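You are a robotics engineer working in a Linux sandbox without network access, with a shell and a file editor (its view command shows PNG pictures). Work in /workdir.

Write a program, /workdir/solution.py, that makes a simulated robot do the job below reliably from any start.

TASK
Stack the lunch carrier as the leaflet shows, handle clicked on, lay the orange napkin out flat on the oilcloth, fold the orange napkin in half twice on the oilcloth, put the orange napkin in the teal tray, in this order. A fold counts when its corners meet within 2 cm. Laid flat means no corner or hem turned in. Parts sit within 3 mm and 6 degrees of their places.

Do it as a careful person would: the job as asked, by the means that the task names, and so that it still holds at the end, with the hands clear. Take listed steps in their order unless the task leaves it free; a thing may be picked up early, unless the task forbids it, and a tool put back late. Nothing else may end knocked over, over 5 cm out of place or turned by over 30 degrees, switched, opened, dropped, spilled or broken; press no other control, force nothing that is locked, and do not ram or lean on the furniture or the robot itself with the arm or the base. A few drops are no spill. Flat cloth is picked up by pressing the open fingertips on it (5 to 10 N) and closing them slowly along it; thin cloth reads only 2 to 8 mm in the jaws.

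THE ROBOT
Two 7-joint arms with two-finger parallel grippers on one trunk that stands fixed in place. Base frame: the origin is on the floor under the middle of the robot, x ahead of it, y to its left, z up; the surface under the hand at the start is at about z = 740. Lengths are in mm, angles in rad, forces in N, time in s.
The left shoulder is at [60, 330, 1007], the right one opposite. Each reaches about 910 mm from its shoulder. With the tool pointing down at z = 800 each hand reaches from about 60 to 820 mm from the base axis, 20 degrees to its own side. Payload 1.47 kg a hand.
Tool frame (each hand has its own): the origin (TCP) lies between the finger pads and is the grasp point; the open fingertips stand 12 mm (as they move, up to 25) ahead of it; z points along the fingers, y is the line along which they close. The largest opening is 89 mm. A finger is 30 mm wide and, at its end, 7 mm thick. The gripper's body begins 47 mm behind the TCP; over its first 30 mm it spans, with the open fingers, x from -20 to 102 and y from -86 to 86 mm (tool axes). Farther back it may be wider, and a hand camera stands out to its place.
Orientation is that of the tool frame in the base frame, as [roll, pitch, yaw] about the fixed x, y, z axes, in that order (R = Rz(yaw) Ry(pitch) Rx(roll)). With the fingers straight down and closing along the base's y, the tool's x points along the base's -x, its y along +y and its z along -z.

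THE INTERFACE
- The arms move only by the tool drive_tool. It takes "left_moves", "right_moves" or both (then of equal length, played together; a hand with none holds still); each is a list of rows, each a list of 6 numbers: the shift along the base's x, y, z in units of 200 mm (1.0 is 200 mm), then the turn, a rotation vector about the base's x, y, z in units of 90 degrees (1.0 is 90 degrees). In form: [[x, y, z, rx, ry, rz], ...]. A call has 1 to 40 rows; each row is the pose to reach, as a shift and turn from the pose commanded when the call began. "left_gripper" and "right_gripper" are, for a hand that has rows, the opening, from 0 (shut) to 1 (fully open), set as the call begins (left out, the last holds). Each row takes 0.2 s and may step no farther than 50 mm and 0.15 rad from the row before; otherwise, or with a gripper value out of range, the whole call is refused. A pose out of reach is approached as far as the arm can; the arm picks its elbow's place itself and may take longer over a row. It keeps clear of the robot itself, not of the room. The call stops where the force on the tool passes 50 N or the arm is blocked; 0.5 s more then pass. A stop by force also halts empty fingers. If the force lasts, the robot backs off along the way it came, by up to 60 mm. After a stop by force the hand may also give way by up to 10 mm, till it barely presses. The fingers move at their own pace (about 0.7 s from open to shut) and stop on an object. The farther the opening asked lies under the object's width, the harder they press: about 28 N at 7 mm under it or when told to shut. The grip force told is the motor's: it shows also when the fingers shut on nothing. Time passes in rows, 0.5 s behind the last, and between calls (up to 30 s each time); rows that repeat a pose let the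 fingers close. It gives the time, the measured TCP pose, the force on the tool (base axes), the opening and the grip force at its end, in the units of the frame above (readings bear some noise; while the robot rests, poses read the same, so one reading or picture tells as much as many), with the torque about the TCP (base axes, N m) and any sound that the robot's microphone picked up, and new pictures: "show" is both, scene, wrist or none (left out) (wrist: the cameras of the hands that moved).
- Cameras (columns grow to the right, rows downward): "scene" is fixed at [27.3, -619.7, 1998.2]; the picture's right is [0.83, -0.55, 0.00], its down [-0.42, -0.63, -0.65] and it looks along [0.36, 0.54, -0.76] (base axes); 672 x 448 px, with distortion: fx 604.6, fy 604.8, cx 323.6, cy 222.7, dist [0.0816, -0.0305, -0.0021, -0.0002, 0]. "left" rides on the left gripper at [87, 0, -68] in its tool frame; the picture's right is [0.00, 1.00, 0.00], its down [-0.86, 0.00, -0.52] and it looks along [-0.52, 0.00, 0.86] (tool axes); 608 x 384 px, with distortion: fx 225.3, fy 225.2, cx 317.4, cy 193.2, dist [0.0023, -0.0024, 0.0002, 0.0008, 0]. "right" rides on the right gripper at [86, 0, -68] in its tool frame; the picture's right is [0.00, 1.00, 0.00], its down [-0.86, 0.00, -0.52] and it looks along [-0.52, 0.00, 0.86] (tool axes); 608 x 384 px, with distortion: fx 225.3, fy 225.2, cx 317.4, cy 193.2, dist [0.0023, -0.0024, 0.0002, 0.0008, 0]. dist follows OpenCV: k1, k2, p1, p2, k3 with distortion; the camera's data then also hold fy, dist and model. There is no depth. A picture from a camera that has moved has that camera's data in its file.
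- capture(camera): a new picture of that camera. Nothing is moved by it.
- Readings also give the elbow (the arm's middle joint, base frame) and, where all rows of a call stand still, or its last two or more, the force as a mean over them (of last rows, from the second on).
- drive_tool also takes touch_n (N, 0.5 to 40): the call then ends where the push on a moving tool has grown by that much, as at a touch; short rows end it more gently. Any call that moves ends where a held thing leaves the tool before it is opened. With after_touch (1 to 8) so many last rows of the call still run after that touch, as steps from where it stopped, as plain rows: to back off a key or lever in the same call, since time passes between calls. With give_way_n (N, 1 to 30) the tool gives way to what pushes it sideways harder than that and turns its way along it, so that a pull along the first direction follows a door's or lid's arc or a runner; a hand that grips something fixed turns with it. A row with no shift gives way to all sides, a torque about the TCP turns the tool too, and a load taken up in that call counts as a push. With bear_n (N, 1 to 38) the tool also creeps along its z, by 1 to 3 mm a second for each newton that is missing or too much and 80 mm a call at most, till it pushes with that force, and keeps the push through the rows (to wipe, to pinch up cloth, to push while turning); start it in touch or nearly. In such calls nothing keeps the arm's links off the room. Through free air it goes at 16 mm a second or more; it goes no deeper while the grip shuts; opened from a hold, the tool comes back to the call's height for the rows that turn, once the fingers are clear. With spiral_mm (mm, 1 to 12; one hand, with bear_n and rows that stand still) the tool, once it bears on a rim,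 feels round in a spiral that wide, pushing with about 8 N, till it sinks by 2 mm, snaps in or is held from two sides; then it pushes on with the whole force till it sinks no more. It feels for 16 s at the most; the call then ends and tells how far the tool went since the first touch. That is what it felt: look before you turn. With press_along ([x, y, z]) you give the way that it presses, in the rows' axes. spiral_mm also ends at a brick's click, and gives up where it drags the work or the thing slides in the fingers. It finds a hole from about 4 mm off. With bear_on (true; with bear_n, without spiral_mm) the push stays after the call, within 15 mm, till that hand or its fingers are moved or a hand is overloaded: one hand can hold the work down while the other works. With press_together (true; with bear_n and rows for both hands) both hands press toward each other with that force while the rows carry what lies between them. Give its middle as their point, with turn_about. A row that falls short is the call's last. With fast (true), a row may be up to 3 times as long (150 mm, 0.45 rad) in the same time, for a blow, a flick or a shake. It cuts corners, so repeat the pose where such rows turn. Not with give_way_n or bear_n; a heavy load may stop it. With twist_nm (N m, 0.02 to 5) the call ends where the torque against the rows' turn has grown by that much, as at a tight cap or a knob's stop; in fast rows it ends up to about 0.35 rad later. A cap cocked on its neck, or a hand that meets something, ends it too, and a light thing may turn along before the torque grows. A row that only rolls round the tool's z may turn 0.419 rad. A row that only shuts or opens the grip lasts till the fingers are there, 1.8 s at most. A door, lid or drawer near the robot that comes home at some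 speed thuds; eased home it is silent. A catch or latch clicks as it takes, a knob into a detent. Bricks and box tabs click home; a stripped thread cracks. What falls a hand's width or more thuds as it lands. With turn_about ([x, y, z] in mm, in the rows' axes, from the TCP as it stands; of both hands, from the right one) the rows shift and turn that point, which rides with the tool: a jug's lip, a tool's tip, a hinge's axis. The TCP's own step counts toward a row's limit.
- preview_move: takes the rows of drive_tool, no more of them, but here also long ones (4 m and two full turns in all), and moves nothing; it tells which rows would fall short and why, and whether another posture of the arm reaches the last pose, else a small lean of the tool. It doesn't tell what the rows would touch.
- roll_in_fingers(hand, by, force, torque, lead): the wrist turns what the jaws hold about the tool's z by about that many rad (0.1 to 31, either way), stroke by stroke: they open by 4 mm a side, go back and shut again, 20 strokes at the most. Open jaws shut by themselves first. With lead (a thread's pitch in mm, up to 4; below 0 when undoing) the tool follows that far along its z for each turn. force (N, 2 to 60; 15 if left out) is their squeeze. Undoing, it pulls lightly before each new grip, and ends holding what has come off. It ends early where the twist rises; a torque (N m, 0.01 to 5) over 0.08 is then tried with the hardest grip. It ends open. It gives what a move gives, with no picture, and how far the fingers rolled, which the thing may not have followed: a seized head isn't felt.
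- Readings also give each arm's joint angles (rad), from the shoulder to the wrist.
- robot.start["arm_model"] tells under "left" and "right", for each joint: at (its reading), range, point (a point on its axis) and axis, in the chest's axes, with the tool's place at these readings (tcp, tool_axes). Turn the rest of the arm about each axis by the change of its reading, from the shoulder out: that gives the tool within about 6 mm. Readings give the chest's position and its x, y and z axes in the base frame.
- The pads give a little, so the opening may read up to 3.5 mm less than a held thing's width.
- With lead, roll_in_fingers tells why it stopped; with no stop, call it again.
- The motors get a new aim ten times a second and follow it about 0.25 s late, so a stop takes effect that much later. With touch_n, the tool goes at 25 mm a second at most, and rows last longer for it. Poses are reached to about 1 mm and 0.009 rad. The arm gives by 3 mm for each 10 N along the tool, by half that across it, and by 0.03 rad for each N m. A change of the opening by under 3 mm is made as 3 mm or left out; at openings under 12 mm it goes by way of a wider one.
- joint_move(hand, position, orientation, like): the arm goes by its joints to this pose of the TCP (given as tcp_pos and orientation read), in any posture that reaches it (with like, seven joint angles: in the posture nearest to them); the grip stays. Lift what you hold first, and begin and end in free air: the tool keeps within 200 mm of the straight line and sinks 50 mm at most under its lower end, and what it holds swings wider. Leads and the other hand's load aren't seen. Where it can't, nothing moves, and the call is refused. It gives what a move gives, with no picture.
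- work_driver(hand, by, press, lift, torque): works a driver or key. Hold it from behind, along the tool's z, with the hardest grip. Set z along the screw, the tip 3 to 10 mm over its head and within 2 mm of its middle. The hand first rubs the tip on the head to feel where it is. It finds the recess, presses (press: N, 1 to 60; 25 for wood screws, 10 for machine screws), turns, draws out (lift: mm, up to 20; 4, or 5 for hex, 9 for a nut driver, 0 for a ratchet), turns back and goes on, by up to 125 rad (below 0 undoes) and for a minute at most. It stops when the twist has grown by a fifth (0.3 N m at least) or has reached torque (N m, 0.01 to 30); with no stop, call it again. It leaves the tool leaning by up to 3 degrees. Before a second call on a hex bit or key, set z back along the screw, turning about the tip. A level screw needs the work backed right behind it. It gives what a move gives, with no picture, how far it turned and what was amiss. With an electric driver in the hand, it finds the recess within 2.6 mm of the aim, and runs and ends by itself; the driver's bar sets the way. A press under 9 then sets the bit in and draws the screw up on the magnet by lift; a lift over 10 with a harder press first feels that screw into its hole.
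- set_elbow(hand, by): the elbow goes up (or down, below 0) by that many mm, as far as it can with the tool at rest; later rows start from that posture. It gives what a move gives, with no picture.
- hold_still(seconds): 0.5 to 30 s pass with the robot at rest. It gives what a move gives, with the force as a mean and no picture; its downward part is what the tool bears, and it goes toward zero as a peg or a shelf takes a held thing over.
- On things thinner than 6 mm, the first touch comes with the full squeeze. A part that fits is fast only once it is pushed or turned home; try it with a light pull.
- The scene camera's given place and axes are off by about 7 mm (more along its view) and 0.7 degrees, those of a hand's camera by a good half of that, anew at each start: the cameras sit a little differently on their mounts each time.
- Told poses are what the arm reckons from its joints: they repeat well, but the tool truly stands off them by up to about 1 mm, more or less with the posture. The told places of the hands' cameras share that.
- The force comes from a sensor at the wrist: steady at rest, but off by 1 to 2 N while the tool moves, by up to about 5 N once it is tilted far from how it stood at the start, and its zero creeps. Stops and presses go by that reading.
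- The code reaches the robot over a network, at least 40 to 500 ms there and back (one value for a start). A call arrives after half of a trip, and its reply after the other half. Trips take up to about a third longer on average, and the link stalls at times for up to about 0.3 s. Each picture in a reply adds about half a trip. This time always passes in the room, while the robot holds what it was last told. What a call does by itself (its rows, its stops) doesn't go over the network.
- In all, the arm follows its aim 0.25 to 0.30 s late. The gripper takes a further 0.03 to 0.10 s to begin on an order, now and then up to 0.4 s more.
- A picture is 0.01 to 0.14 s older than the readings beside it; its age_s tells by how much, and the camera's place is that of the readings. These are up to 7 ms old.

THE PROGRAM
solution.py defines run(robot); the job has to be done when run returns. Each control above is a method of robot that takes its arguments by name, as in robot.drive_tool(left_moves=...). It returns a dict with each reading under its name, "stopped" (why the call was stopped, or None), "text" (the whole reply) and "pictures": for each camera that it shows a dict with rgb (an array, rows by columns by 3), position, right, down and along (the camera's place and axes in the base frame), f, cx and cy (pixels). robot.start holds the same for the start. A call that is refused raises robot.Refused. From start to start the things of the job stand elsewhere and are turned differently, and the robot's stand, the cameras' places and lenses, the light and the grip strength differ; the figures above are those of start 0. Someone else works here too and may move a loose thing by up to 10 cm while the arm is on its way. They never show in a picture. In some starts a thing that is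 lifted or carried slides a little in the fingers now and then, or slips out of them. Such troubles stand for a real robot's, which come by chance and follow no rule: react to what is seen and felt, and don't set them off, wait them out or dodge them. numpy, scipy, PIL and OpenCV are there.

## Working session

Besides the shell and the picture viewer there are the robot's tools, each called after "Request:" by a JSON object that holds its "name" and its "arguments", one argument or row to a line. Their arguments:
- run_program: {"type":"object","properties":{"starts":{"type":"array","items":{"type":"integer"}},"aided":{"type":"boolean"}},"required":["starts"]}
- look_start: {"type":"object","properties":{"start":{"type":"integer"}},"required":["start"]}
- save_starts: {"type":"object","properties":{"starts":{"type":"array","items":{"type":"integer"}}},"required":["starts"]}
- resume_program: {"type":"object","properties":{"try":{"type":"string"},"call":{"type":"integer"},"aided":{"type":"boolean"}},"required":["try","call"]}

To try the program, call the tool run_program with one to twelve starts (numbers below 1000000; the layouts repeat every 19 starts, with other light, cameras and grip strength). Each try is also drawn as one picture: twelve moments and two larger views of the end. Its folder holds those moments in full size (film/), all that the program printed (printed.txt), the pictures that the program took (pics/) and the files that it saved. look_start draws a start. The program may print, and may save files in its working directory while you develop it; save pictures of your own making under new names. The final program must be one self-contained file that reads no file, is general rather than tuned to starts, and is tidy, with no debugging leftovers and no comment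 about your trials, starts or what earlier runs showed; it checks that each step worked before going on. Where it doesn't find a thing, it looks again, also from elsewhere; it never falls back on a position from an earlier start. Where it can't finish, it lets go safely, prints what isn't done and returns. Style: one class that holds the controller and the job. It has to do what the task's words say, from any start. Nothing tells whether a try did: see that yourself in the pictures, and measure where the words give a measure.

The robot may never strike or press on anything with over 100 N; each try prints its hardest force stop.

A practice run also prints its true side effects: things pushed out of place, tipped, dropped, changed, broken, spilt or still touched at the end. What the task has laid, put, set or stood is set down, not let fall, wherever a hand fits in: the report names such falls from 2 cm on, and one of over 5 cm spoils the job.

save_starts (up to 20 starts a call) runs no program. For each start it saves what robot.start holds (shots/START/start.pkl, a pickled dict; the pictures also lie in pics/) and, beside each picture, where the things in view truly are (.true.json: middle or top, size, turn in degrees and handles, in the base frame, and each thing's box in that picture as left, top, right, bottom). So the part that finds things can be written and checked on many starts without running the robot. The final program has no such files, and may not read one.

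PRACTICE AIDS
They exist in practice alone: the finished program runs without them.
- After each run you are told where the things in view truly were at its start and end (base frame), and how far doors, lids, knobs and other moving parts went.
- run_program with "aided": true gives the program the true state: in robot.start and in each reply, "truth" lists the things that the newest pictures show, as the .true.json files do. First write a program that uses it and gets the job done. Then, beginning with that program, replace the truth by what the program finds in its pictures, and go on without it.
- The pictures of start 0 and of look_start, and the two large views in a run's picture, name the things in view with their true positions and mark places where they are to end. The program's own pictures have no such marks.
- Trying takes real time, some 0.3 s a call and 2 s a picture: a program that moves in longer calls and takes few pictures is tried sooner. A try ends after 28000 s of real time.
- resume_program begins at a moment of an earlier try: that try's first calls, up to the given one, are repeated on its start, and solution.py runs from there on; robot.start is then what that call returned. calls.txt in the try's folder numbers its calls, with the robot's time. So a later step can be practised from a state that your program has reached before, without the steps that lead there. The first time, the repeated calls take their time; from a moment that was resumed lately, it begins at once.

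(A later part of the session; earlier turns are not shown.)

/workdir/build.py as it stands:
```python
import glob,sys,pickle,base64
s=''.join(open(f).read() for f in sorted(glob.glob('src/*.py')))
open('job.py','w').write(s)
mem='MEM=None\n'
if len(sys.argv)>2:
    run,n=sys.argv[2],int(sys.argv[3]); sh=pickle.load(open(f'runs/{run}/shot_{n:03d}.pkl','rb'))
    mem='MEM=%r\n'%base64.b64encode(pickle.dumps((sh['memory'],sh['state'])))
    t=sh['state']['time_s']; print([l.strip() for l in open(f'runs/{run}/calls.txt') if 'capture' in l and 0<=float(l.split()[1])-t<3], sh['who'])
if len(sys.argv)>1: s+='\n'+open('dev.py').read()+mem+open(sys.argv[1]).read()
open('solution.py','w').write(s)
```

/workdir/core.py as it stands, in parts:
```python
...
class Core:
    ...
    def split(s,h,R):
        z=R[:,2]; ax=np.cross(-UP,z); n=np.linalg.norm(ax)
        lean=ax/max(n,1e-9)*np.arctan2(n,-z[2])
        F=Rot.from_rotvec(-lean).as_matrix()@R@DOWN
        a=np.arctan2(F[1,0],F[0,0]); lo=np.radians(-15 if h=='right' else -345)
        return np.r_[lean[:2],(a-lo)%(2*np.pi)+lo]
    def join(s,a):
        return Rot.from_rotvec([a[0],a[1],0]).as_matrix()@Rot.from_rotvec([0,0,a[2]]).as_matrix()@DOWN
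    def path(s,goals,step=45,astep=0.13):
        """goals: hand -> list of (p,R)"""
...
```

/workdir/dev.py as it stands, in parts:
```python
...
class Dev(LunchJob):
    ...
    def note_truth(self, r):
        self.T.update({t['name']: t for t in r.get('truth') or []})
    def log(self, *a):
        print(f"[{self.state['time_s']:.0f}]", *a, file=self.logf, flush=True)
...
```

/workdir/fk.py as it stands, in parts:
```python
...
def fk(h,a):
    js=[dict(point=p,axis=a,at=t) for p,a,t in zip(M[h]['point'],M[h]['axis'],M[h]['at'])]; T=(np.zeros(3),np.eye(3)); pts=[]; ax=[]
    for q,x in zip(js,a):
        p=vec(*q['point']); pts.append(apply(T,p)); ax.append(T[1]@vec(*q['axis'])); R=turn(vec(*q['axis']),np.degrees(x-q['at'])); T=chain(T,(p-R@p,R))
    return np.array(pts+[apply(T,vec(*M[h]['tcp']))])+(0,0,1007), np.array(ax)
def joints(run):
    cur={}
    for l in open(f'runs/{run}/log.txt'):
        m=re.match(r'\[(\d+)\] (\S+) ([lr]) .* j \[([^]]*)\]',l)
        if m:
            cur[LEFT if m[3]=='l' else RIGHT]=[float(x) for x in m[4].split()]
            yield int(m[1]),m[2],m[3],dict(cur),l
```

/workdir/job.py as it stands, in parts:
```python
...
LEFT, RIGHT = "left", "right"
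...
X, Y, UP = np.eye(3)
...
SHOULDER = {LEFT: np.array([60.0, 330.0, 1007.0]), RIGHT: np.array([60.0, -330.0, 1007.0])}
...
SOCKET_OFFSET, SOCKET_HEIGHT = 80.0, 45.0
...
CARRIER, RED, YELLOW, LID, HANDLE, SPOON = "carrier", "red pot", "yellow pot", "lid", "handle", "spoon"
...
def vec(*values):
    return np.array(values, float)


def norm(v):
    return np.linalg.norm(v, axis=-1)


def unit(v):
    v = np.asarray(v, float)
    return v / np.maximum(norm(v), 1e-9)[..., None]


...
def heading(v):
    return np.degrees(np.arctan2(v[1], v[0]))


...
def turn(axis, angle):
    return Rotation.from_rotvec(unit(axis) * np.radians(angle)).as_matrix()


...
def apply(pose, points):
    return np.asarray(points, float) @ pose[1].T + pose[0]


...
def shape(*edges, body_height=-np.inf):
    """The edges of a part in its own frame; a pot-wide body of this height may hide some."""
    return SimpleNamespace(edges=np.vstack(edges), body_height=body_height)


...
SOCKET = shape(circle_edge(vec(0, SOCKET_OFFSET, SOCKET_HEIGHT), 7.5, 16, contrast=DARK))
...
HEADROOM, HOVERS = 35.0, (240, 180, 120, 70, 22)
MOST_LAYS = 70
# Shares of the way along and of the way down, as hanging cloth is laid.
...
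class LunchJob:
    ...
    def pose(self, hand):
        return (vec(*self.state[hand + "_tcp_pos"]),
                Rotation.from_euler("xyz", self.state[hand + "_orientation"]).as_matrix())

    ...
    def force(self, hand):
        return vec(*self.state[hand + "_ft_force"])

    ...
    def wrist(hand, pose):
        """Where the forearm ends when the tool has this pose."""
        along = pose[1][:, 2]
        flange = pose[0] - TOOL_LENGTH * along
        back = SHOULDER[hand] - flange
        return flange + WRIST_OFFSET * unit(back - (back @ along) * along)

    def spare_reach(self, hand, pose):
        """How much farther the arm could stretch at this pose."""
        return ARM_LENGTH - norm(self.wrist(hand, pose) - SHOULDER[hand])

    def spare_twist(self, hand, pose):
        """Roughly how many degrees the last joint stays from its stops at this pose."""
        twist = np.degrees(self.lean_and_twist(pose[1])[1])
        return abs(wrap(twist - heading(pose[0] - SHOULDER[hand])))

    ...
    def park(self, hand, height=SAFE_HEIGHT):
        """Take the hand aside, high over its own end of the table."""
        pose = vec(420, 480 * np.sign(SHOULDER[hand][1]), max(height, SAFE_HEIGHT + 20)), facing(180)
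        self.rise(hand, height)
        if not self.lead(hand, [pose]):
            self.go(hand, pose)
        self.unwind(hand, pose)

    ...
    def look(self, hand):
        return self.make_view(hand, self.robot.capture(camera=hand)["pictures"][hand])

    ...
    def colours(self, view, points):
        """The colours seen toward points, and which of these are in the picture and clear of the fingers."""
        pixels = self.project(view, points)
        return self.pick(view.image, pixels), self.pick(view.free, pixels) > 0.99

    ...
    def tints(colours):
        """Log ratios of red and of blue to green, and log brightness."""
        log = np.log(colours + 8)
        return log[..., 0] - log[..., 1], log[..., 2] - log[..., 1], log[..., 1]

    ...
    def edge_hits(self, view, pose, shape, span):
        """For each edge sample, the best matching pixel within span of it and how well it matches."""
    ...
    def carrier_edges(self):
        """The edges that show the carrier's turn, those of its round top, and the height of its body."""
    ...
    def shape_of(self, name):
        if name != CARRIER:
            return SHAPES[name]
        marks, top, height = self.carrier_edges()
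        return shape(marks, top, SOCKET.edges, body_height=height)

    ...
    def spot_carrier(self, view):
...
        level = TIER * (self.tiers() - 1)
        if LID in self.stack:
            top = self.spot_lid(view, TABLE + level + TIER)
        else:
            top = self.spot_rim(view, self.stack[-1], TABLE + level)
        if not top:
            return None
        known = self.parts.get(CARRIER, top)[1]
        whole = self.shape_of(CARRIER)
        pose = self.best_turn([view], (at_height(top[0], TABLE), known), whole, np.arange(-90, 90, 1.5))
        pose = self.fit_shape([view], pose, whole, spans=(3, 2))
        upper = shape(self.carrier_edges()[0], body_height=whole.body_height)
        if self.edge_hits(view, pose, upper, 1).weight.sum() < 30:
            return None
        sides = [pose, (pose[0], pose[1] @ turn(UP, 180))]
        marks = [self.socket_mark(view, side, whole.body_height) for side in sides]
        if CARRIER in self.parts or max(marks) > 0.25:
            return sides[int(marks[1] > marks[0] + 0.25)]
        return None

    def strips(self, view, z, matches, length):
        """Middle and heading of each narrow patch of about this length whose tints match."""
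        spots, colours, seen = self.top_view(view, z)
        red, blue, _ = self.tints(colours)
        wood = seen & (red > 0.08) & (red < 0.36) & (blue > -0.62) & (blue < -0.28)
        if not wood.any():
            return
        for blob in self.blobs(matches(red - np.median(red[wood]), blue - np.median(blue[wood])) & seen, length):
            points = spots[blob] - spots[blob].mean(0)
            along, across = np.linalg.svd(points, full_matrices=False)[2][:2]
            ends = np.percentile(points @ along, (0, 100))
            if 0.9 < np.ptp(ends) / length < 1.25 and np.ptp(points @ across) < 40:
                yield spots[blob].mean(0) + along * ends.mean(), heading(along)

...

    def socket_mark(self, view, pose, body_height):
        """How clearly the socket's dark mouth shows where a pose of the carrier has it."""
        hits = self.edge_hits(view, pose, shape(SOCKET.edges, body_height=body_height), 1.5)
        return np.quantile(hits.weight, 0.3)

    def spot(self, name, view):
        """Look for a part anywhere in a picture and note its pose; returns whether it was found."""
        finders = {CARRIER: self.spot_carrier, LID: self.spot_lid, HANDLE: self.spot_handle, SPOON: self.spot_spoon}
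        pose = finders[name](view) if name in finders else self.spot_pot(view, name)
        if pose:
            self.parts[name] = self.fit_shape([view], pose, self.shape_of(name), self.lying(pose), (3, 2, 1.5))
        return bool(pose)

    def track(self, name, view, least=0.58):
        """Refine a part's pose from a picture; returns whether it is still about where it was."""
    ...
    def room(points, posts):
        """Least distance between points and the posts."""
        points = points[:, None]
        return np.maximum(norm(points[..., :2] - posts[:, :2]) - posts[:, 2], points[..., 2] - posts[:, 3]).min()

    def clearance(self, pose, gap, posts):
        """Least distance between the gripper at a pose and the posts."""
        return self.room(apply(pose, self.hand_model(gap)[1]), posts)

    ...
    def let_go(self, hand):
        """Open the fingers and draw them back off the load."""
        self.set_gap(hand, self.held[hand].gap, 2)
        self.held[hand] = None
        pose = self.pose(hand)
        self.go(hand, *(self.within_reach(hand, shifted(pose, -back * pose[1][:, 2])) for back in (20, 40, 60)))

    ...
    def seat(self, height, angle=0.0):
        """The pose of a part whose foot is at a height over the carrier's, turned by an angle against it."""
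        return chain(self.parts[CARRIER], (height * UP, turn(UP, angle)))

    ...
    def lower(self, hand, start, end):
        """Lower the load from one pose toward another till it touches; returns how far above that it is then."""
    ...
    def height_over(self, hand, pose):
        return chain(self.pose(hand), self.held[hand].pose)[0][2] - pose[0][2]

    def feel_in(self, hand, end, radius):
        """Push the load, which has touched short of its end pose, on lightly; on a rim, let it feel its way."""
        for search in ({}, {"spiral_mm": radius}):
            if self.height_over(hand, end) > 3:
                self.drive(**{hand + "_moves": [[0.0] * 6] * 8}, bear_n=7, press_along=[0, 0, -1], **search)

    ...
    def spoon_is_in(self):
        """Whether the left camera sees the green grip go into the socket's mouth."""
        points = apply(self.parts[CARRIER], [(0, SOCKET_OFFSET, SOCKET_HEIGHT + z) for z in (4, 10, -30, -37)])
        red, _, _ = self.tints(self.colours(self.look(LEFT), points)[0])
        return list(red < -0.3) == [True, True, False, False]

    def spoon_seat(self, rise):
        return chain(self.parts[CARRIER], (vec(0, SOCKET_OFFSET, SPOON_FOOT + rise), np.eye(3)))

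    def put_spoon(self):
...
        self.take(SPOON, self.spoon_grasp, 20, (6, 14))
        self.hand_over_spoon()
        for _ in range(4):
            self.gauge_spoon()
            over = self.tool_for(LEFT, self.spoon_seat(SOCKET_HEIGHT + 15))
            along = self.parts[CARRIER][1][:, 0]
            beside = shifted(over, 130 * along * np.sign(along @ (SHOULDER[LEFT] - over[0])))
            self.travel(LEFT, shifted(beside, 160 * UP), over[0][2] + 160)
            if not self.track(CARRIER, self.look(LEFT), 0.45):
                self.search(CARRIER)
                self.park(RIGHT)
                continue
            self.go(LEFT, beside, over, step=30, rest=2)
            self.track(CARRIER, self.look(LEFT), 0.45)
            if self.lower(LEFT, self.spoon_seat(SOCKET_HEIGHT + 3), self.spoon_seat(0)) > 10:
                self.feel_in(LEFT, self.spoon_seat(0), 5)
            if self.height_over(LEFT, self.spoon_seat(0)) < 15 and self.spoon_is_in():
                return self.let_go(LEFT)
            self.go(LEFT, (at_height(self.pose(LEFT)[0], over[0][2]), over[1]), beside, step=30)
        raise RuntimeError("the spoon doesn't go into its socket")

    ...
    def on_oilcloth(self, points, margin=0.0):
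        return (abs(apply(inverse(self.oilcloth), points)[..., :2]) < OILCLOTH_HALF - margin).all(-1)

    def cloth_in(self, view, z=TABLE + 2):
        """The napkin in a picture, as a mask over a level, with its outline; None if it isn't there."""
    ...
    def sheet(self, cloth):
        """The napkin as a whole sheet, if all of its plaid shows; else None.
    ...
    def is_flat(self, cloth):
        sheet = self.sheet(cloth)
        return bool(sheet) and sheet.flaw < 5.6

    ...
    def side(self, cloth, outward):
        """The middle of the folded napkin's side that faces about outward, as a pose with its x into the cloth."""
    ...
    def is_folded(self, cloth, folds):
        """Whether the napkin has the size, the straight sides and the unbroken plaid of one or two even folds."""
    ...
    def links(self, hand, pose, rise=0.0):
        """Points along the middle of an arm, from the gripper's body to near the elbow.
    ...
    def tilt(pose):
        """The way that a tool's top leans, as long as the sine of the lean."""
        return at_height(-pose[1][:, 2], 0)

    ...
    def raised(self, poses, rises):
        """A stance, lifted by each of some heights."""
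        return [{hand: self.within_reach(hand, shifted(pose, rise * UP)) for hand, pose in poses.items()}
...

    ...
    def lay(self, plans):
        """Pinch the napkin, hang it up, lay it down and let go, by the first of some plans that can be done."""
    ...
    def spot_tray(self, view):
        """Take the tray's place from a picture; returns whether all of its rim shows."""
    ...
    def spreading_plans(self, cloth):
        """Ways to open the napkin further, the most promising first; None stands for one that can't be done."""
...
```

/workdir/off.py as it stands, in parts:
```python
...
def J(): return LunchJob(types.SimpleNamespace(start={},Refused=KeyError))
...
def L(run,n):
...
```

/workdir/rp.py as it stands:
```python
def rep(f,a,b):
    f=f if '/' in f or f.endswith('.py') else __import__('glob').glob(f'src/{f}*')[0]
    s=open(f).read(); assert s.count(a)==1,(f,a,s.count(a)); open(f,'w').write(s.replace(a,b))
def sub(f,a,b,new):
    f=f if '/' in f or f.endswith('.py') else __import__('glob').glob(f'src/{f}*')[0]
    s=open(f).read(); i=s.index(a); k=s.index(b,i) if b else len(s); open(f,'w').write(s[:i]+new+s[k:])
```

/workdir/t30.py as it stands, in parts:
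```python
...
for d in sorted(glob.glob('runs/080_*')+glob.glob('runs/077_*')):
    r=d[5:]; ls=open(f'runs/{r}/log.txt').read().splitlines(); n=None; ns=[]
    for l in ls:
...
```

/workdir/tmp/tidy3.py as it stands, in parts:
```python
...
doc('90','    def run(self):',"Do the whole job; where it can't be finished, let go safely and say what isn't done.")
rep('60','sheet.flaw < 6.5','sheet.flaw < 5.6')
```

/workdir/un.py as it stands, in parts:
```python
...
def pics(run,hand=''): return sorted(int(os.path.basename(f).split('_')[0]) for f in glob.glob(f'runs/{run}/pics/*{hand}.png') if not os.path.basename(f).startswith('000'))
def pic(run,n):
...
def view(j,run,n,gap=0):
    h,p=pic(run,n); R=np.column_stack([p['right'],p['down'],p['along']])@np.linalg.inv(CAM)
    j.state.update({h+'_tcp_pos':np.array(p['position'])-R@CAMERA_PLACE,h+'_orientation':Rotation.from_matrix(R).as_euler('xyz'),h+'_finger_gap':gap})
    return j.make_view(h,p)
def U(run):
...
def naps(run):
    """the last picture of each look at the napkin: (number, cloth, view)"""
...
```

View /workdir/tmp/b.png

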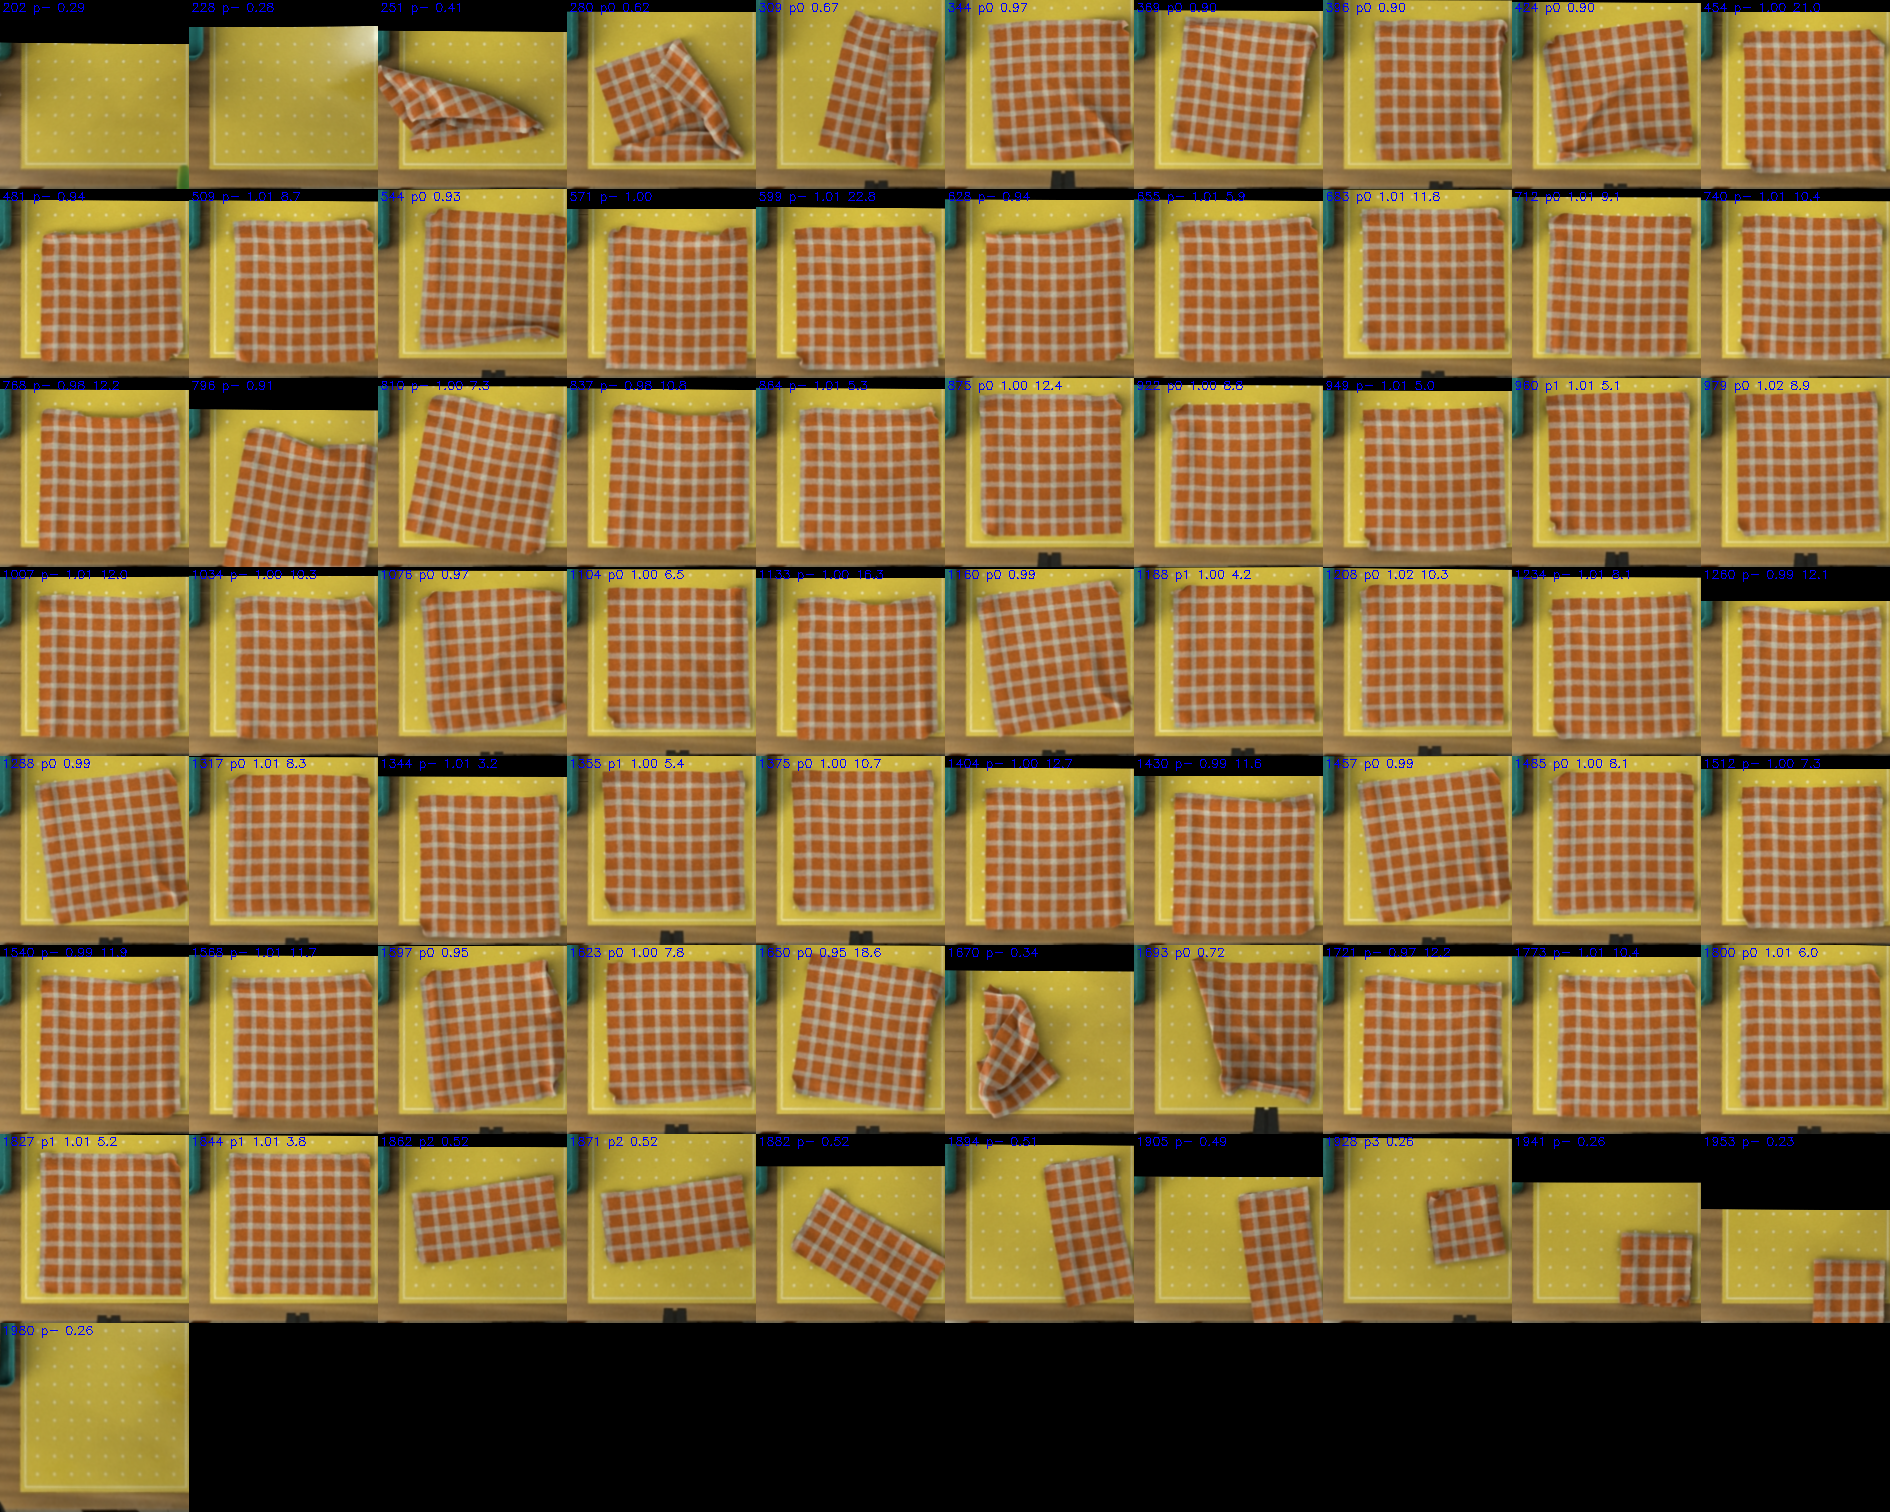

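```bash
cd /workdir; cat > t40.py <<'E'
from un import *
r='087_start107'; j=U(r)
ST=[CARRIER,RED,YELLOW,LID,HANDLE]
j.spot(CARRIER,view(j,r,37)); j.stack=ST; j.spot(CARRIER,view(j,r,264)); j.stack=ST+[SPOON]
print(j.spot_tray(view(j,r,278)))
j.can_follow=lambda *a,**k:True
for n in (281,303,331,358):
    c=j.cloth_in(view(j,r,n)); j.napkin=(c.outline.min(0)+c.outline.max(0))/2
    j.stalls = 0 if c.share > min(j.widest + 0.04, 0.75) else j.stalls + 1; j.touches=j.touches+1 if c.share>0.75 else 0; j.widest=max(j.widest,c.share)
    plan=next(filter(None,j.spreading_plans(c))); j.last_held=plan.way.end
    print(n,{h:g.point[:2].round() for h,g in plan.grips.items()},plan.way.end,plan.way.pace)
posts=j.posts(); pickle.dump((plan,posts),open('tmp/p107.pkl','wb'))
for name,steps,gap in (('appr',j.raised(plan.pinch,HOVERS),40),('lift',plan.lift,0),('lay',plan.lay,0),('land',plan.landing,0),('ret',j.raised(plan.landing[-1],HOVERS[::-1]),44)):
    for s in steps:
        p=s[RIGHT]; print(name,p[0].round(),'tilt',j.tilt(p)[:2].round(2),'yaw %.0f'%heading(-p[1][:,0]),'links %.0f hand %.0f'%(j.room(j.links(RIGHT,p),posts)-46,j.clearance(p,gap,posts)),'reach %.0f twist %.0f'%(j.spare_reach(RIGHT,p),j.spare_twist(RIGHT,p)))
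E
python t40.py; awk '$2>=440 && $2<=530' runs/087_start107/calls.txt | tr '\n' ';'
```

```text
True
281 {'left': array([373., 686.])} [430.   190.87 740.  ] {'step': 145, 'fast': True}
303 {'right': array([421., 213.]), 'left': array([380., 371.])} [413.35 286.02 740.  ] {'step': 145, 'fast': True}
331 {'right': array([401., 386.]), 'left': array([646., 366.])} [395.35 297.59 740.  ] {'step': 145, 'fast': True}
358 {'right': array([660., 185.]), 'left': array([628., 438.])} [643.35 302.3  740.  ] {'step': 30}
appr [ 653.  185. 1007.] tilt [-0.71 -0.05] yaw -176 links 110 hand 78 reach 44 twist 143
appr [653. 185. 947.] tilt [-0.71 -0.05] yaw -176 links 60 hand 33 reach 55 twist 143
appr [653. 185. 887.] tilt [-0.71 -0.05] yaw -176 links 29 hand 17 reach 60 twist 143
appr [653. 185. 837.] tilt [-0.71 -0.05] yaw -176 links 23 hand 16 reach 60 twist 143
appr [653. 185. 789.] tilt [-0.71 -0.05] yaw -176 links 11 hand 14 reach 56 twist 143
lift [651. 206. 934.] tilt [-0.71 -0.05] yaw -176 links 50 hand 41 reach 41 twist 142
lift [ 509.  196. 1102.] tilt [-0.5   0.02] yaw 178 links 223 hand 126 reach 28 twist 129
lift [ 367.  185. 1101.] tilt [-0.26  0.04] yaw 172 links 253 hand 155 reach 50 twist 113
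lay [ 252.  184. 1099.] tilt [-0.09  0.01] yaw 172 links 256 hand 207 reach 71 twist 102
lay [250. 187. 948.] tilt [-0.14  0.11] yaw 172 links 251 hand 180 reach 123 twist 102
lay [250. 187. 796.] tilt [-0.14  0.11] yaw 172 links 251 hand 180 reach 157 twist 102
lay [300. 185. 798.] tilt [-0.34  0.05] yaw 172 links 229 hand 150 reach 174 twist 107
lay [352. 186. 798.] tilt [-0.42  0.06] yaw 172 links 196 hand 114 reach 161 twist 111
lay [407. 186. 798.] tilt [-0.42  0.06] yaw 172 links 154 hand 73 reach 140 twist 116
lay [459. 186. 798.] tilt [-0.5   0.07] yaw 172 links 120 hand 56 reach 122 twist 120
lay [514. 186. 798.] tilt [-0.5   0.07] yaw 172 links 79 hand 36 reach 94 twist 123
lay [566. 186. 798.] tilt [-0.57  0.08] yaw 172 links 58 hand 29 reach 72 twist 126
lay [621. 186. 798.] tilt [-0.57  0.08] yaw 172 links 42 hand 37 reach 39 twist 129
land [611. 186. 777.] tilt [-0.57  0.08] yaw 172 links 47 hand 36 reach 44 twist 129
land [641. 186. 773.] tilt [-0.57  0.08] yaw 172 links 26 hand 40 reach 24 twist 130
ret [641. 186. 795.] tilt [-0.57  0.08] yaw 172 links 27 hand 38 reach 26 twist 130
ret [641. 186. 843.] tilt [-0.57  0.08] yaw 172 links 32 hand 38 reach 26 twist 130
ret [641. 186. 893.] tilt [-0.57  0.08] yaw 172 links 52 hand 41 reach 23 twist 130
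ret [641. 186. 953.] tilt [-0.57  0.08] yaw 172 links 83 hand 52 reach 14 twist 130
ret [ 635.  181. 1013.] tilt [-0.57  0.08] yaw 172 links 139 hand 72 reach 7 twist 130
299 441.2 s drive_tool;300 442.8 s drive_tool;301 443.9 s drive_tool;302 451.2 s drive_tool;303 453.1 s drive_tool;304 455.2 s drive_tool;305 456.3 s drive_tool;306 457.3 s drive_tool;307 458.9 s drive_tool;308 460.0 s drive_tool;309 461.0 s drive_tool;310 463.7 s drive_tool;311 463.8 s preview_move;312 467.9 s drive_tool;313 468.1 s preview_move;314 472.3 s drive_tool;315 472.5 s capture;316 473.1 s preview_move;317 474.3 s drive_tool;318 474.5 s capture;319 475.9 s preview_move;320 481.9 s drive_tool;321 483.8 s drive_tool;322 486.2 s drive_tool;323 487.2 s drive_tool;324 488.9 s drive_tool;325 490.5 s drive_tool;326 492.1 s drive_tool;327 493.2 s drive_tool;328 494.2 s drive_tool;329 499.5 s drive_tool;330 506.3 s drive_tool;331 508.2 s drive_tool;332 509.3 s drive_tool;333 510.9 s drive_tool;334 512.0 s drive_tool;335 513.0 s drive_tool;336 514.1 s drive_tool;337 515.1 s drive_tool;338 517.9 s drive_tool;339 518.1 s preview_move;340 522.4 s drive_tool;341 523.2 s drive_tool;342 523.4 s preview_move;343 527.2 s drive_tool;344 527.4 s capture;345 528.0 s preview_move;346 529.2 s drive_tool;347 529.4 s capture;
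```

```bash
cd /workdir; cat > t41.py <<'E'
from un import *
import sys
for k in sys.argv[1:]:
    r=k; j,ls=naps(r); out=[]
    for n,c,v in ls:
        s=j.sheet(c); on=j.on_oilcloth(c.outline,-3).all()
        out.append(('%.1f'%s.flaw if s else '.' if c.share>0.6 else '2' if on and j.is_folded(c,1) else '3' if on and j.is_folded(c,2) else ',')+'*'*bool(s and not on))
    print(k[-3:],' '.join(out),flush=True)
E
(timeout 100 python t41.py 087_start10{2,3,4,5,6} > tmp/o1 &  timeout 100 python t41.py 087_start1{08,09,10,11,13} > tmp/o2; wait); cat tmp/o1 tmp/o2
```

```text
102 , , , . 5.3 4.3 2 2 , , , 3 , , , , , , , . 12.6 4.4 3.3 2 2 , , , 3 , , ,
103 , , , , , . . . 12.7* 6.5 4.1* 5.1 5.2 2 2 , , , 3 , , ,
104 , , , , , , , , 12.7 . 2.7 3.2 2 2 , 2 , 3 , , ,
105 , , , . 15.3* 11.6 . 2.4 2.9 2.6 3.3* 1.7 1.9 2 2 , , , 3 , , ,
106 , , , . 21.6* 3.5 3.0 2 2 , , , 3 , , ,
108 , , , 10.6 6.0* 3.4 2.6 2 2 , , , 3 , , ,
109 , , . 3.6 3.7 2 2 , , , 3 , , ,
110 , , , , . 11.7 4.7 4.8 2 2 , , , 3 3 , ,
111 , , , , . 4.1* 2.3 3.0 , , , , , , , , , , , , , , , , , . 22.8 . 10.4 . 4.7* 4.8 4.4 2 2 , , , 3 , , ,
113 , , , , . . 5.0* 5.2 5.9 . 3.4 2.4 2 2 , 2 , 3 , , ,
```

```bash
cd /workdir; cat > t42.py <<'E'
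from un import *
import sys
ST=[CARRIER,RED,YELLOW,LID,HANDLE]
for r in sys.argv[1:]:
    j=U(r); ns=pics(r); sm=j.socket_mark; log=[]
    j.socket_mark=lambda *a:(log.append(round(float(sm(*a)),2)),log[-1])[1]
    for n in ns[ns.index(j.first):]:
        if j.spot(CARRIER,view(j,r,n)): break
    first=list(log); j.stack=ST; P=j.parts[CARRIER]
    if r.endswith('105'): j.parts[CARRIER]=P[0],P[1]@turn(UP,180)
    # the lowest left picture before the napkin is the check of the spoon
    L_=[n for n in pics(r,'left') if n>j.first][:14]; z=[pic(r,n)[1]['position'][2] for n in L_]; k=[i for i in range(len(z)) if z[i]<975][0]
    a,b,c,d=L_[k-2:k+2]
    for n in (a,b): j.track(CARRIER,view(j,r,n,3),0.45)
    out=[]
    for n in (a,b):
        h=j.edge_hits(view(j,r,n,3),j.parts[CARRIER],shape(SOCKET.edges,body_height=j.shape_of(CARRIER).body_height),1.5); out.append((int(h.seen.sum()),round(float(h.weight.mean()),2),round(float(np.quantile(h.weight,0.3)),2)))
    for n,g in ((c,3),(d,18)):
        pts=apply(j.parts[CARRIER],[[(0,SOCKET_OFFSET+y,SOCKET_HEIGHT+z) for y in (-6,-3,0,3,6)] for z in (10,4,-22,-30,-37)])
        red=j.tints(j.colours(view(j,r,n,g),pts)[0])[0]; out.append(' '.join(''.join('G' if x<-0.3 else '.' for x in row) for row in red))
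    print(r[-3:],first,*out,flush=True)
E
(timeout 200 python t42.py 086_start10{0,1} 087_start10{2,3,4,5,6} > tmp/o1 2>&1 &  timeout 200 python t42.py 087_start1{07,08,09,10,11,12,13} > tmp/o2 2>&1; wait); cat tmp/o1 tmp/o2
```

```text
100 [0.0, 1.0] (16, 0.12, 0.0) (16, 0.94, 1.0) .GGGG GGGGG ..... ..... ..... .GGGG .GGGG ..... ..... .....
101 [0.0, 1.0] (16, 0.0, 0.0) (16, 0.81, 1.0) .GGGG GGGGG ..... ..... ..... .GGGG GGGGG ..... ..... .....
102 [0.0, 0.04, 1.0, 0.0] (16, 0.43, 0.0) (16, 0.88, 1.0) .GGGG .GGGG ..... ..... ..... .GGGG .GGGG ..... ..... .....
103 [0.0, 0.0, 0.0, 1.0] (16, 0.16, 0.0) (16, 1.0, 1.0) .GGGG GGGGG ..... ..... ..... .GGGG .GGGG ..... ..... .....
104 [0.0, 1.0] (16, 0.19, 0.0) (16, 0.88, 1.0) .GGG. .GGGG ..... ..... ..... .GGGG .GGGG ..... ..... .....
105 [0.08, 1.0] (16, 0.15, 0.0) (16, 0.21, 0.0) GG... GG... ..... ..... ..... GG... GG... ..... ..... .....
106 [1.0, 0.0] (16, 0.25, 0.0) (16, 0.81, 1.0) .GGGG .GGGG ..... ..... ..... .GGGG .GGGG ..... ..... .....
107 [1.0, 0.0] (16, 1.0, 1.0) (16, 0.94, 1.0) .GGGG GGGGG ..... ..... ..... .GGGG .GGGG ..... ..... .....
108 [1.0, 0.0] (16, 0.21, 0.0) (16, 1.0, 1.0) .GGGG GGGGG ..... ..... ..... .GGGG .GGGG ..... ..... .....
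109 [0.0, 1.0] (16, 0.0, 0.0) (16, 1.0, 1.0) .GGG. GGGGG ..... ..... ..... .GGG. ..GG. ..... ..... .....
110 [0.0, 0.01, 1.0, 0.0] (16, 0.23, 0.0) (16, 1.0, 1.0) .GGGG GGGGG ..... ..... ..... .GGGG .GGGG ..... ..... .....
111 [1.0, 0.0] (16, 1.0, 1.0) (16, 0.88, 1.0) .GGG. GGGGG ..... ..... ..... .GGGG GGGGG ..... ..... .....
112 [0.0, 0.0, 0.0, 0.0, 0.0, 0.0, 1.0, 0.0] (16, 0.28, 0.0) (16, 0.94, 1.0) .GGGG GGGGG ..... ..... ..... GGGGG GGGGG ..... ..... .....
113 [0.0, 1.0] (16, 0.42, 0.0) (16, 0.81, 1.0) .GGGG GGGGG ..... ..... ..... .GGGG GGGGG ..... ..... .....
```

```bash
cd /workdir; cat > tmp/fix1.py <<'E'
import sys; sys.path.insert(0,'.')
from rp import *
sub('40','        sides = [pose, (pose[0], pose[1] @ turn(UP, 180))]','    def strips','''        if CARRIER in self.parts:
            return pose
        sides = [pose, (pose[0], pose[1] @ turn(UP, 180))]
        marks = [np.quantile(self.socket_marks(view, side), 0.3) for side in sides]
        return sides[np.argmax(marks)] if np.ptp(marks) > 0.5 else None

''')
sub('40','    def socket_mark(self','    def spot(self','''    def socket_marks(self, view, pose):
        """How clearly the socket's dark mouth shows, at points all round it, where a pose of the carrier has it."""
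        return self.edge_hits(view, pose, shape(SOCKET.edges, body_height=self.carrier_edges()[2]), 1.5).weight

''')
rep('40','"""The carrier with all that should be stacked on it so far; the socket tells which way round it stands."""',
'"""The carrier with all that should be on it so far; at first sight, the socket tells which way it stands."""')
rep('50','''            self.track(CARRIER, self.look(LEFT), 0.45)
            if self.lower(LEFT, self.spoon_seat(SOCKET_HEIGHT + 3), self.spoon_seat(0)) > 10:
                self.feel_in(LEFT, self.spoon_seat(0), 5)
            if self.height_over(LEFT, self.spoon_seat(0)) < 15 and self.spoon_is_in():
                return self.let_go(LEFT)
''','''            view = self.look(LEFT)
            self.track(CARRIER, view, 0.45)
            if self.socket_marks(view, self.parts[CARRIER]).mean() < 0.45:
                self.parts[CARRIER] = self.seat(0, 180)
            elif self.insert_spoon():
                return self.let_go(LEFT)
''')
rep('50','''    def put_spoon(self):
        """Stand the spoon in the socket on the carrier's side, bowl up."""
''','''    def insert_spoon(self):
        """Lower the spoon from over the socket; returns whether it is seen to have gone in."""
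        if self.lower(LEFT, self.spoon_seat(SOCKET_HEIGHT + 3), self.spoon_seat(0)) > 10:
            self.feel_in(LEFT, self.spoon_seat(0), 5)
        return self.height_over(LEFT, self.spoon_seat(0)) < 15 and self.spoon_is_in()

    def put_spoon(self):
        """Stand the spoon in the socket, bowl up; if no socket shows under it, try the carrier's other side."""
''')
rep('00','MOST_LAYS = 70','MOST_LAYS = 100')
rep('60','sheet.flaw < 5.6','sheet.flaw < 6')
E
python tmp/fix1.py; awk 'length>120{print FILENAME":"FNR": "$0}' src/*.py
cat > t43.py <<'E'
from off import *
import sys
for r in sorted(os.path.basename(d) for p in sys.argv[1:] for d in glob.glob(f'runs/{p}*')):
    ls=[l.split() for l in open(f'runs/{r}/log.txt') if 'LOOK' in l] if os.path.exists(f'runs/{r}/log.txt') else []
    ns=[int(l[2]) for l in ls if l[4].endswith('put_spoon') and l[3]=='left']
    out=[]
    for n in ns[1::2]:
        j,v=L(r,n); j.track(CARRIER,v,0.45); out.append(round(float(j.socket_marks(v,j.parts[CARRIER]).mean()),2))
    print(r[2:].replace('_start',':'),*out,end=' | ',flush=True)
E
timeout 100 python t43.py 085 080 07 06
python - <<'E'
from un import *
import base64
r='087_start107'; j=U(r)
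ST=[CARRIER,RED,YELLOW,LID,HANDLE]
j.spot(CARRIER,view(j,r,37)); j.stack=ST; j.spot(CARRIER,view(j,r,264)); j.stack=ST+[SPOON]; j.spot_tray(view(j,r,278))
plan,posts=pickle.load(open('tmp/p107.pkl','rb'))
mem={k:getattr(j,k) for k in 'mount gains oilcloth edge parts stack tray'.split()}
open('x_k.py','w').write('DATA=%r\n'%base64.b64encode(pickle.dumps((mem,plan)))+'''
def run(robot):
    import base64
    mem,plan=pickle.loads(base64.b64decode(DATA)); j=Dev(robot); vars(j).update(mem); d=j.drive; P=j.parts[CARRIER]
    def drive(**a):
        s=d(**a); who=[f.name for f in traceback.extract_stack()[:-1] if f.name not in ('move','move_both','go','drive','lead','follow_steps')][-1]
        if who!='press':
            j.T.clear()
            for cam in ('scene','right','left'):
                j.note_truth(robot.capture(camera=cam))
                if 'lunch carrier' in j.T or 'carrier handle' in j.T: break
            t=j.T.get('carrier handle') or j.T.get('lunch carrier')
            print(who,j.pose(RIGHT)[0].round(),'F',j.force(RIGHT).round(),'elb',np.round(j.state['right_elbow']),t and (t['name'][:5],t['centre'],t['yaw'],t['tilt']))
        return s
    j.drive=drive
    j.lay([plan]); j.park(RIGHT)
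''')
E
python build.py x_k.py
```

```text
0:41 | 1:41 | 2:41 | 3:41 | 4:41 | 5:41 | 6:41 | 7:50 | 7:51 0.88 | 7:52 | 7:53 1.0 | 7:54 0.81 | 7:55 | 7:56 0.88 | 7:57 0.81 | 7:58 0.88 | 7:59 0.94 | 7:64 1.0 | 7:65 1.0 | 8:59 | 9:59 | 0:59 | 1:59 | 2:59 | 3:59 | 4:59 | 5:59 | 6:50 | 6:52 | 6:55 0.77 | 6:59 0.81 | 6:60 0.94 | 6:61 1.0 | 6:63 | 6:66 | 6:68 0.88 | 6:70 0.81 | 7:50 | 7:51 | 7:52 | 7:55 | 7:59 | 7:63 | 7:66 | 7:70 | 8:71 | 8:72 | 8:73 | 8:74 | 8:75 | 8:76 | 8:77 | 8:78 | 8:79 | 8:80 | 8:81 | 8:82 | 9:55 0.88 | 9:59 0.94 | 0:71 0.88 | 0:72 | 0:73 0.5 | 0:74 0.88 | 0:75 0.75 | 0:76 | 0:77 1.0 | 0:78 0.81 | 0:79 0.82 | 0:80 0.81 | 0:81 0.94 | 0:82 1.0 | 5:72 0.81 | 5:76 0.81 | 5:83 1.0 | 5:84 0.94 | 5:85 1.0 | 5:86 0.88 | 5:87 0.95 | 5:88 0.62 | 5:89 0.88 | 5:92 0.81 | 5:93 0.81 | 5:94 0.78 | 
```

```bash
cd /workdir; sed -i 's/self.parts\[CARRIER\]).mean() < 0.45:/self.parts[CARRIER]).mean() < 0.35:/' src/50_carrier.py; grep -n "mean() < 0.35" src/50_carrier.py; python build.py x_k.py
```

```text
338:            if self.socket_marks(view, self.parts[CARRIER]).mean() < 0.35:
```

Request:
{"name": "resume_program", "arguments": {
  "try": "087_start107",
  "call": 319,
  "aided": true
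}}

```text
start 107: the program crashed; ended at 493 s after 11 calls; force stops 0; side effects: none; picture: runs/088_start107/film.png
truly, at the start (base frame, mm): lunch carrier middle [551.0, 23.0, 835.0], turned 91.0 degrees; red lunch pot middle [391.0, 30.0, 767.0], turned -99.0 degrees; yellow lunch pot middle [702.0, 20.0, 767.0], turned -90.0 degrees; carrier lid middle [470.0, -132.0, 754.0], turned -90.0 degrees; lunch spoon middle [699.0, -185.0, 746.0], turned 99.0 degrees; carrier handle middle [621.0, -107.0, 749.0], turned -9.0 degrees; orange napkin middle [457.0, 603.0, 759.0], its own corners [[503.0, 614.0, 741.0], [500.0, 485.0, 741.0], [505.0, 627.0, 769.0], [373.0, 722.0, 754.0]], 21% lying open; oilcloth top [540.0, 320.0, 740.0], turned -90.0 degrees; lunch tray top [690.0, 640.0, 744.0], turned -90.0 degrees; red stave middle [568.0, -267.0, 814.0], turned -90.0 degrees; blue stave middle [614.0, -267.0, 814.0], turned -90.0 degrees; white stave middle [660.0, -267.0, 814.0], turned -90.0 degrees; teal tray middle [690.0, 640.0, 755.0], turned -90.0 degrees
truly, at the end (base frame, mm): lunch carrier middle [548.0, 28.0, 835.0], turned 77.0 degrees; red lunch pot middle [532.0, 32.0, 815.0], turned -103.0 degrees; yellow lunch pot middle [531.0, 32.0, 863.0], turned -103.0 degrees; carrier lid middle [530.0, 32.0, 898.0], turned 6.0 degrees; lunch spoon middle [611.0, 14.0, 819.0], turned 78.0 degrees; carrier handle middle [532.0, 32.0, 932.0], turned 77.0 degrees; orange napkin middle [513.0, 298.0, 742.0], its own corners [[656.0, 469.0, 742.0], [343.0, 435.0, 743.0], [394.0, 138.0, 741.0], [673.0, 162.0, 746.0]], 95% lying open; oilcloth top [540.0, 320.0, 740.0], turned -90.0 degrees; lunch tray top [690.0, 640.0, 744.0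], turned -90.0 degrees; teal tray middle [690.0, 640.0, 755.0], turned -90.0 degrees; leaflet middle [907.0, -94.0, 873.0], turned -91.0 degrees
touch_down [653. 184. 788.] F [0. 0. 1.] elb [ 297. -171. 1091.] ('carri', [535.0, 24.0, 933.0], 90.0, 0)
touch_down [653. 184. 789.] F [0. 0. 1.] elb [ 297. -171. 1092.] ('carri', [535.0, 24.0, 932.0], 90.0, 0)
touch_down [656. 194. 781.] F [0. 0. 1.] elb [ 296. -164. 1080.] ('carri', [539.0, 29.0, 934.0], 89.0, 2)
release [656. 195. 777.] F [0. 0. 0.] elb [ 296. -163. 1078.] ('carri', [532.0, 32.0, 932.0], 77.0, 0)
release [ 656.  195. 1017.] F [0. 0. 1.] elb [ 266. -184. 1164.] ('carri', [532.0, 32.0, 932.0], 77.0, 0)
Traceback (most recent call last):
  File "solution.py", line 2446, in run
    j.lay([plan]); j.park(RIGHT)
    ~~~~~^^^^^^^^
  File "solution.py", line 1893, in lay
    self.rub(slides, opening, 0, 6)
    ~~~~~~~~^^^^^^^^^^^^^^^^^^^^^^^
  File "solution.py", line 2413, in rub
    super().rub(slides, start, stop, force)
    ~~~~~~~~~~~^^^^^^^^^^^^^^^^^^^^^^^^^^^^
  File "solution.py", line 1846, in rub
    raise RuntimeError("the fingertips can't press on the napkin")
RuntimeError: the fingertips can't press on the napkin
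```

```bash
cd /workdir; cat fk.py; grep -v LOOK runs/088_start107/log.txt | grep " r " | cut -c1-230
```

```text
from off import *
import re
st=pickle.load(open('shots/0/start.pkl','rb')); M=st['arm_model']
def fk(h,a):
    js=[dict(point=p,axis=a,at=t) for p,a,t in zip(M[h]['point'],M[h]['axis'],M[h]['at'])]; T=(np.zeros(3),np.eye(3)); pts=[]; ax=[]
    for q,x in zip(js,a):
        p=vec(*q['point']); pts.append(apply(T,p)); ax.append(T[1]@vec(*q['axis'])); R=turn(vec(*q['axis']),np.degrees(x-q['at'])); T=chain(T,(p-R@p,R))
    return np.array(pts+[apply(T,vec(*M[h]['tcp']))])+(0,0,1007), np.array(ax)
def joints(run):
    cur={}
    for l in open(f'runs/{run}/log.txt'):
        m=re.match(r'\[(\d+)\] (\S+) ([lr]) .* j \[([^]]*)\]',l)
        if m:
            cur[LEFT if m[3]=='l' else RIGHT]=[float(x) for x in m[4].split()]
            yield int(m[1]),m[2],m[3],dict(cur),l
[482] touch_down/follow_steps r 27 [653.  184.3 787.9] F [0.5 0.2 0.7] gap 39.1   j [0.497 1.131 0.539 1.138 -1.552 0.801 1.639] q [-2.874, -0.106, -1.186]
[486] lay/touch_down r 4 [655.8 193.9 781.4] F [0.2 0.4 0.6] gap 39.1 {'touch_n': 3}  j [0.522 1.168 0.518 1.091 -1.583 0.775 1.676] q [-2.838, -0.093, -1.215]
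[488] rub/press r 2 [656.6 193.8 776.4] F [0.8 0.1 0.5] gap 39.1 {'bear_n': 6, 'press_along': [0, 0, -1]} STOP  the arm was blocked (forearm on something outside); the com j [0.529 1.173 0.506 1.087 -1.583 0.766 1.681] q [-2.837, 
[489] release/follow_steps r 2 [656.1 194.7 777.2] F [0.3 0.1 0.5] gap 44.4   j [0.531 1.173 0.506 1.086 -1.583 0.768 1.681] q [-2.834, -0.097, -1.217]
[492] release/follow_steps r 10 [ 655.9  194.7 1016.7] F [0.2 0.3 0.8] gap 44.4   j [0.487 0.873 0.675 1.028 -1.286 1.009 1.295] q [-2.834, -0.096, -1.217]
```

```bash
cd /workdir; cat > t44.py <<'E'
from fk import *
j=J()
def pose_of(l):
    m=re.match(r'\[\d+\] \S+ [lr] \d+ \[([^]]*)\].* q (\[[^]]*\])',l); return vec(*map(float,m[1].split())),Rotation.from_rotvec(eval(m[2])).as_matrix()
for t,who,h,cur,l in joints('088_start107'):
    if h=='r':
        p,ax=fk(RIGHT,cur[RIGHT]); print(who,p[3:].round().tolist(),'ax6',ax[5].round(2),'model',j.wrist(RIGHT,pose_of(l)).round())
rows=[]
for d in sorted(glob.glob('runs/085_*'))[:12]:
    for t,who,h,cur,l in joints(d[5:]):
        if any(w in who for w in ('touch_down','carry','press','release','follow_steps','slide','clamp','fold_second')):
            H=LEFT if h=='l' else RIGHT; p,ax=fk(H,cur[H]); P=pose_of(l)
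            w=p[5]; back=SHOULDER[H]-w; e=p[3]-w; e-=e@unit(back)*unit(back); up=unit(UP-UP@unit(back)*unit(back)); side=np.cross(unit(back),up)
            rows.append((h=='r',np.degrees(np.arctan2(e@side,e@up)),norm(w-j.wrist(H,P)),norm(j.tilt(P)),*P[0],*P[1].ravel(),*w,*p[3],*ax[5]))
rows=np.array(rows); np.save('tmp/arms.npy',rows)
for r in (0,1):
    a=rows[rows[:,0]==r]; print('right' if r else 'left',len(a),'swivel',np.percentile(a[:,1],(0,2,25,50,75,98,100)).round(),'wrist err',np.percentile(a[:,2],(50,90,99,100)).round())
E
python t44.py
```

```text
touch_down/follow_steps [[297.0, -171.0, 1091.0], [489.0, 96.0, 966.0], [489.0, 96.0, 966.0], [548.0, 176.0, 894.0], [653.0, 184.0, 787.0]] ax6 [-0.7  -0.12 -0.7 ] model [456. 104. 935.]
lay/touch_down [[296.0, -164.0, 1080.0], [490.0, 101.0, 955.0], [490.0, 101.0, 955.0], [549.0, 183.0, 884.0], [657.0, 193.0, 780.0]] ax6 [-0.68 -0.14 -0.72] model [457. 109. 923.]
rub/press [[296.0, -163.0, 1078.0], [490.0, 101.0, 951.0], [490.0, 101.0, 951.0], [548.0, 183.0, 880.0], [656.0, 194.0, 777.0]] ax6 [-0.67 -0.15 -0.72] model [458. 108. 918.]
release/follow_steps [[295.0, -162.0, 1078.0], [489.0, 102.0, 951.0], [489.0, 102.0, 951.0], [548.0, 184.0, 880.0], [656.0, 195.0, 777.0]] ax6 [-0.67 -0.15 -0.72] model [458. 108. 918.]
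release/follow_steps [[266.0, -184.0, 1164.0], [469.0, 103.0, 1169.0], [469.0, 103.0, 1169.0], [548.0, 184.0, 1119.0], [656.0, 195.0, 1015.0]] ax6 [-0.68  0.24 -0.69] model [ 447.  118. 1148.]
left 2246 swivel [-43. -25.  -4.  -0.   3.  48. 167.] wrist err [ 10.  48.  76. 111.]
right 1101 swivel [-52. -49. -29. -18. -10.  41.  56.] wrist err [19. 35. 45. 47.]
```

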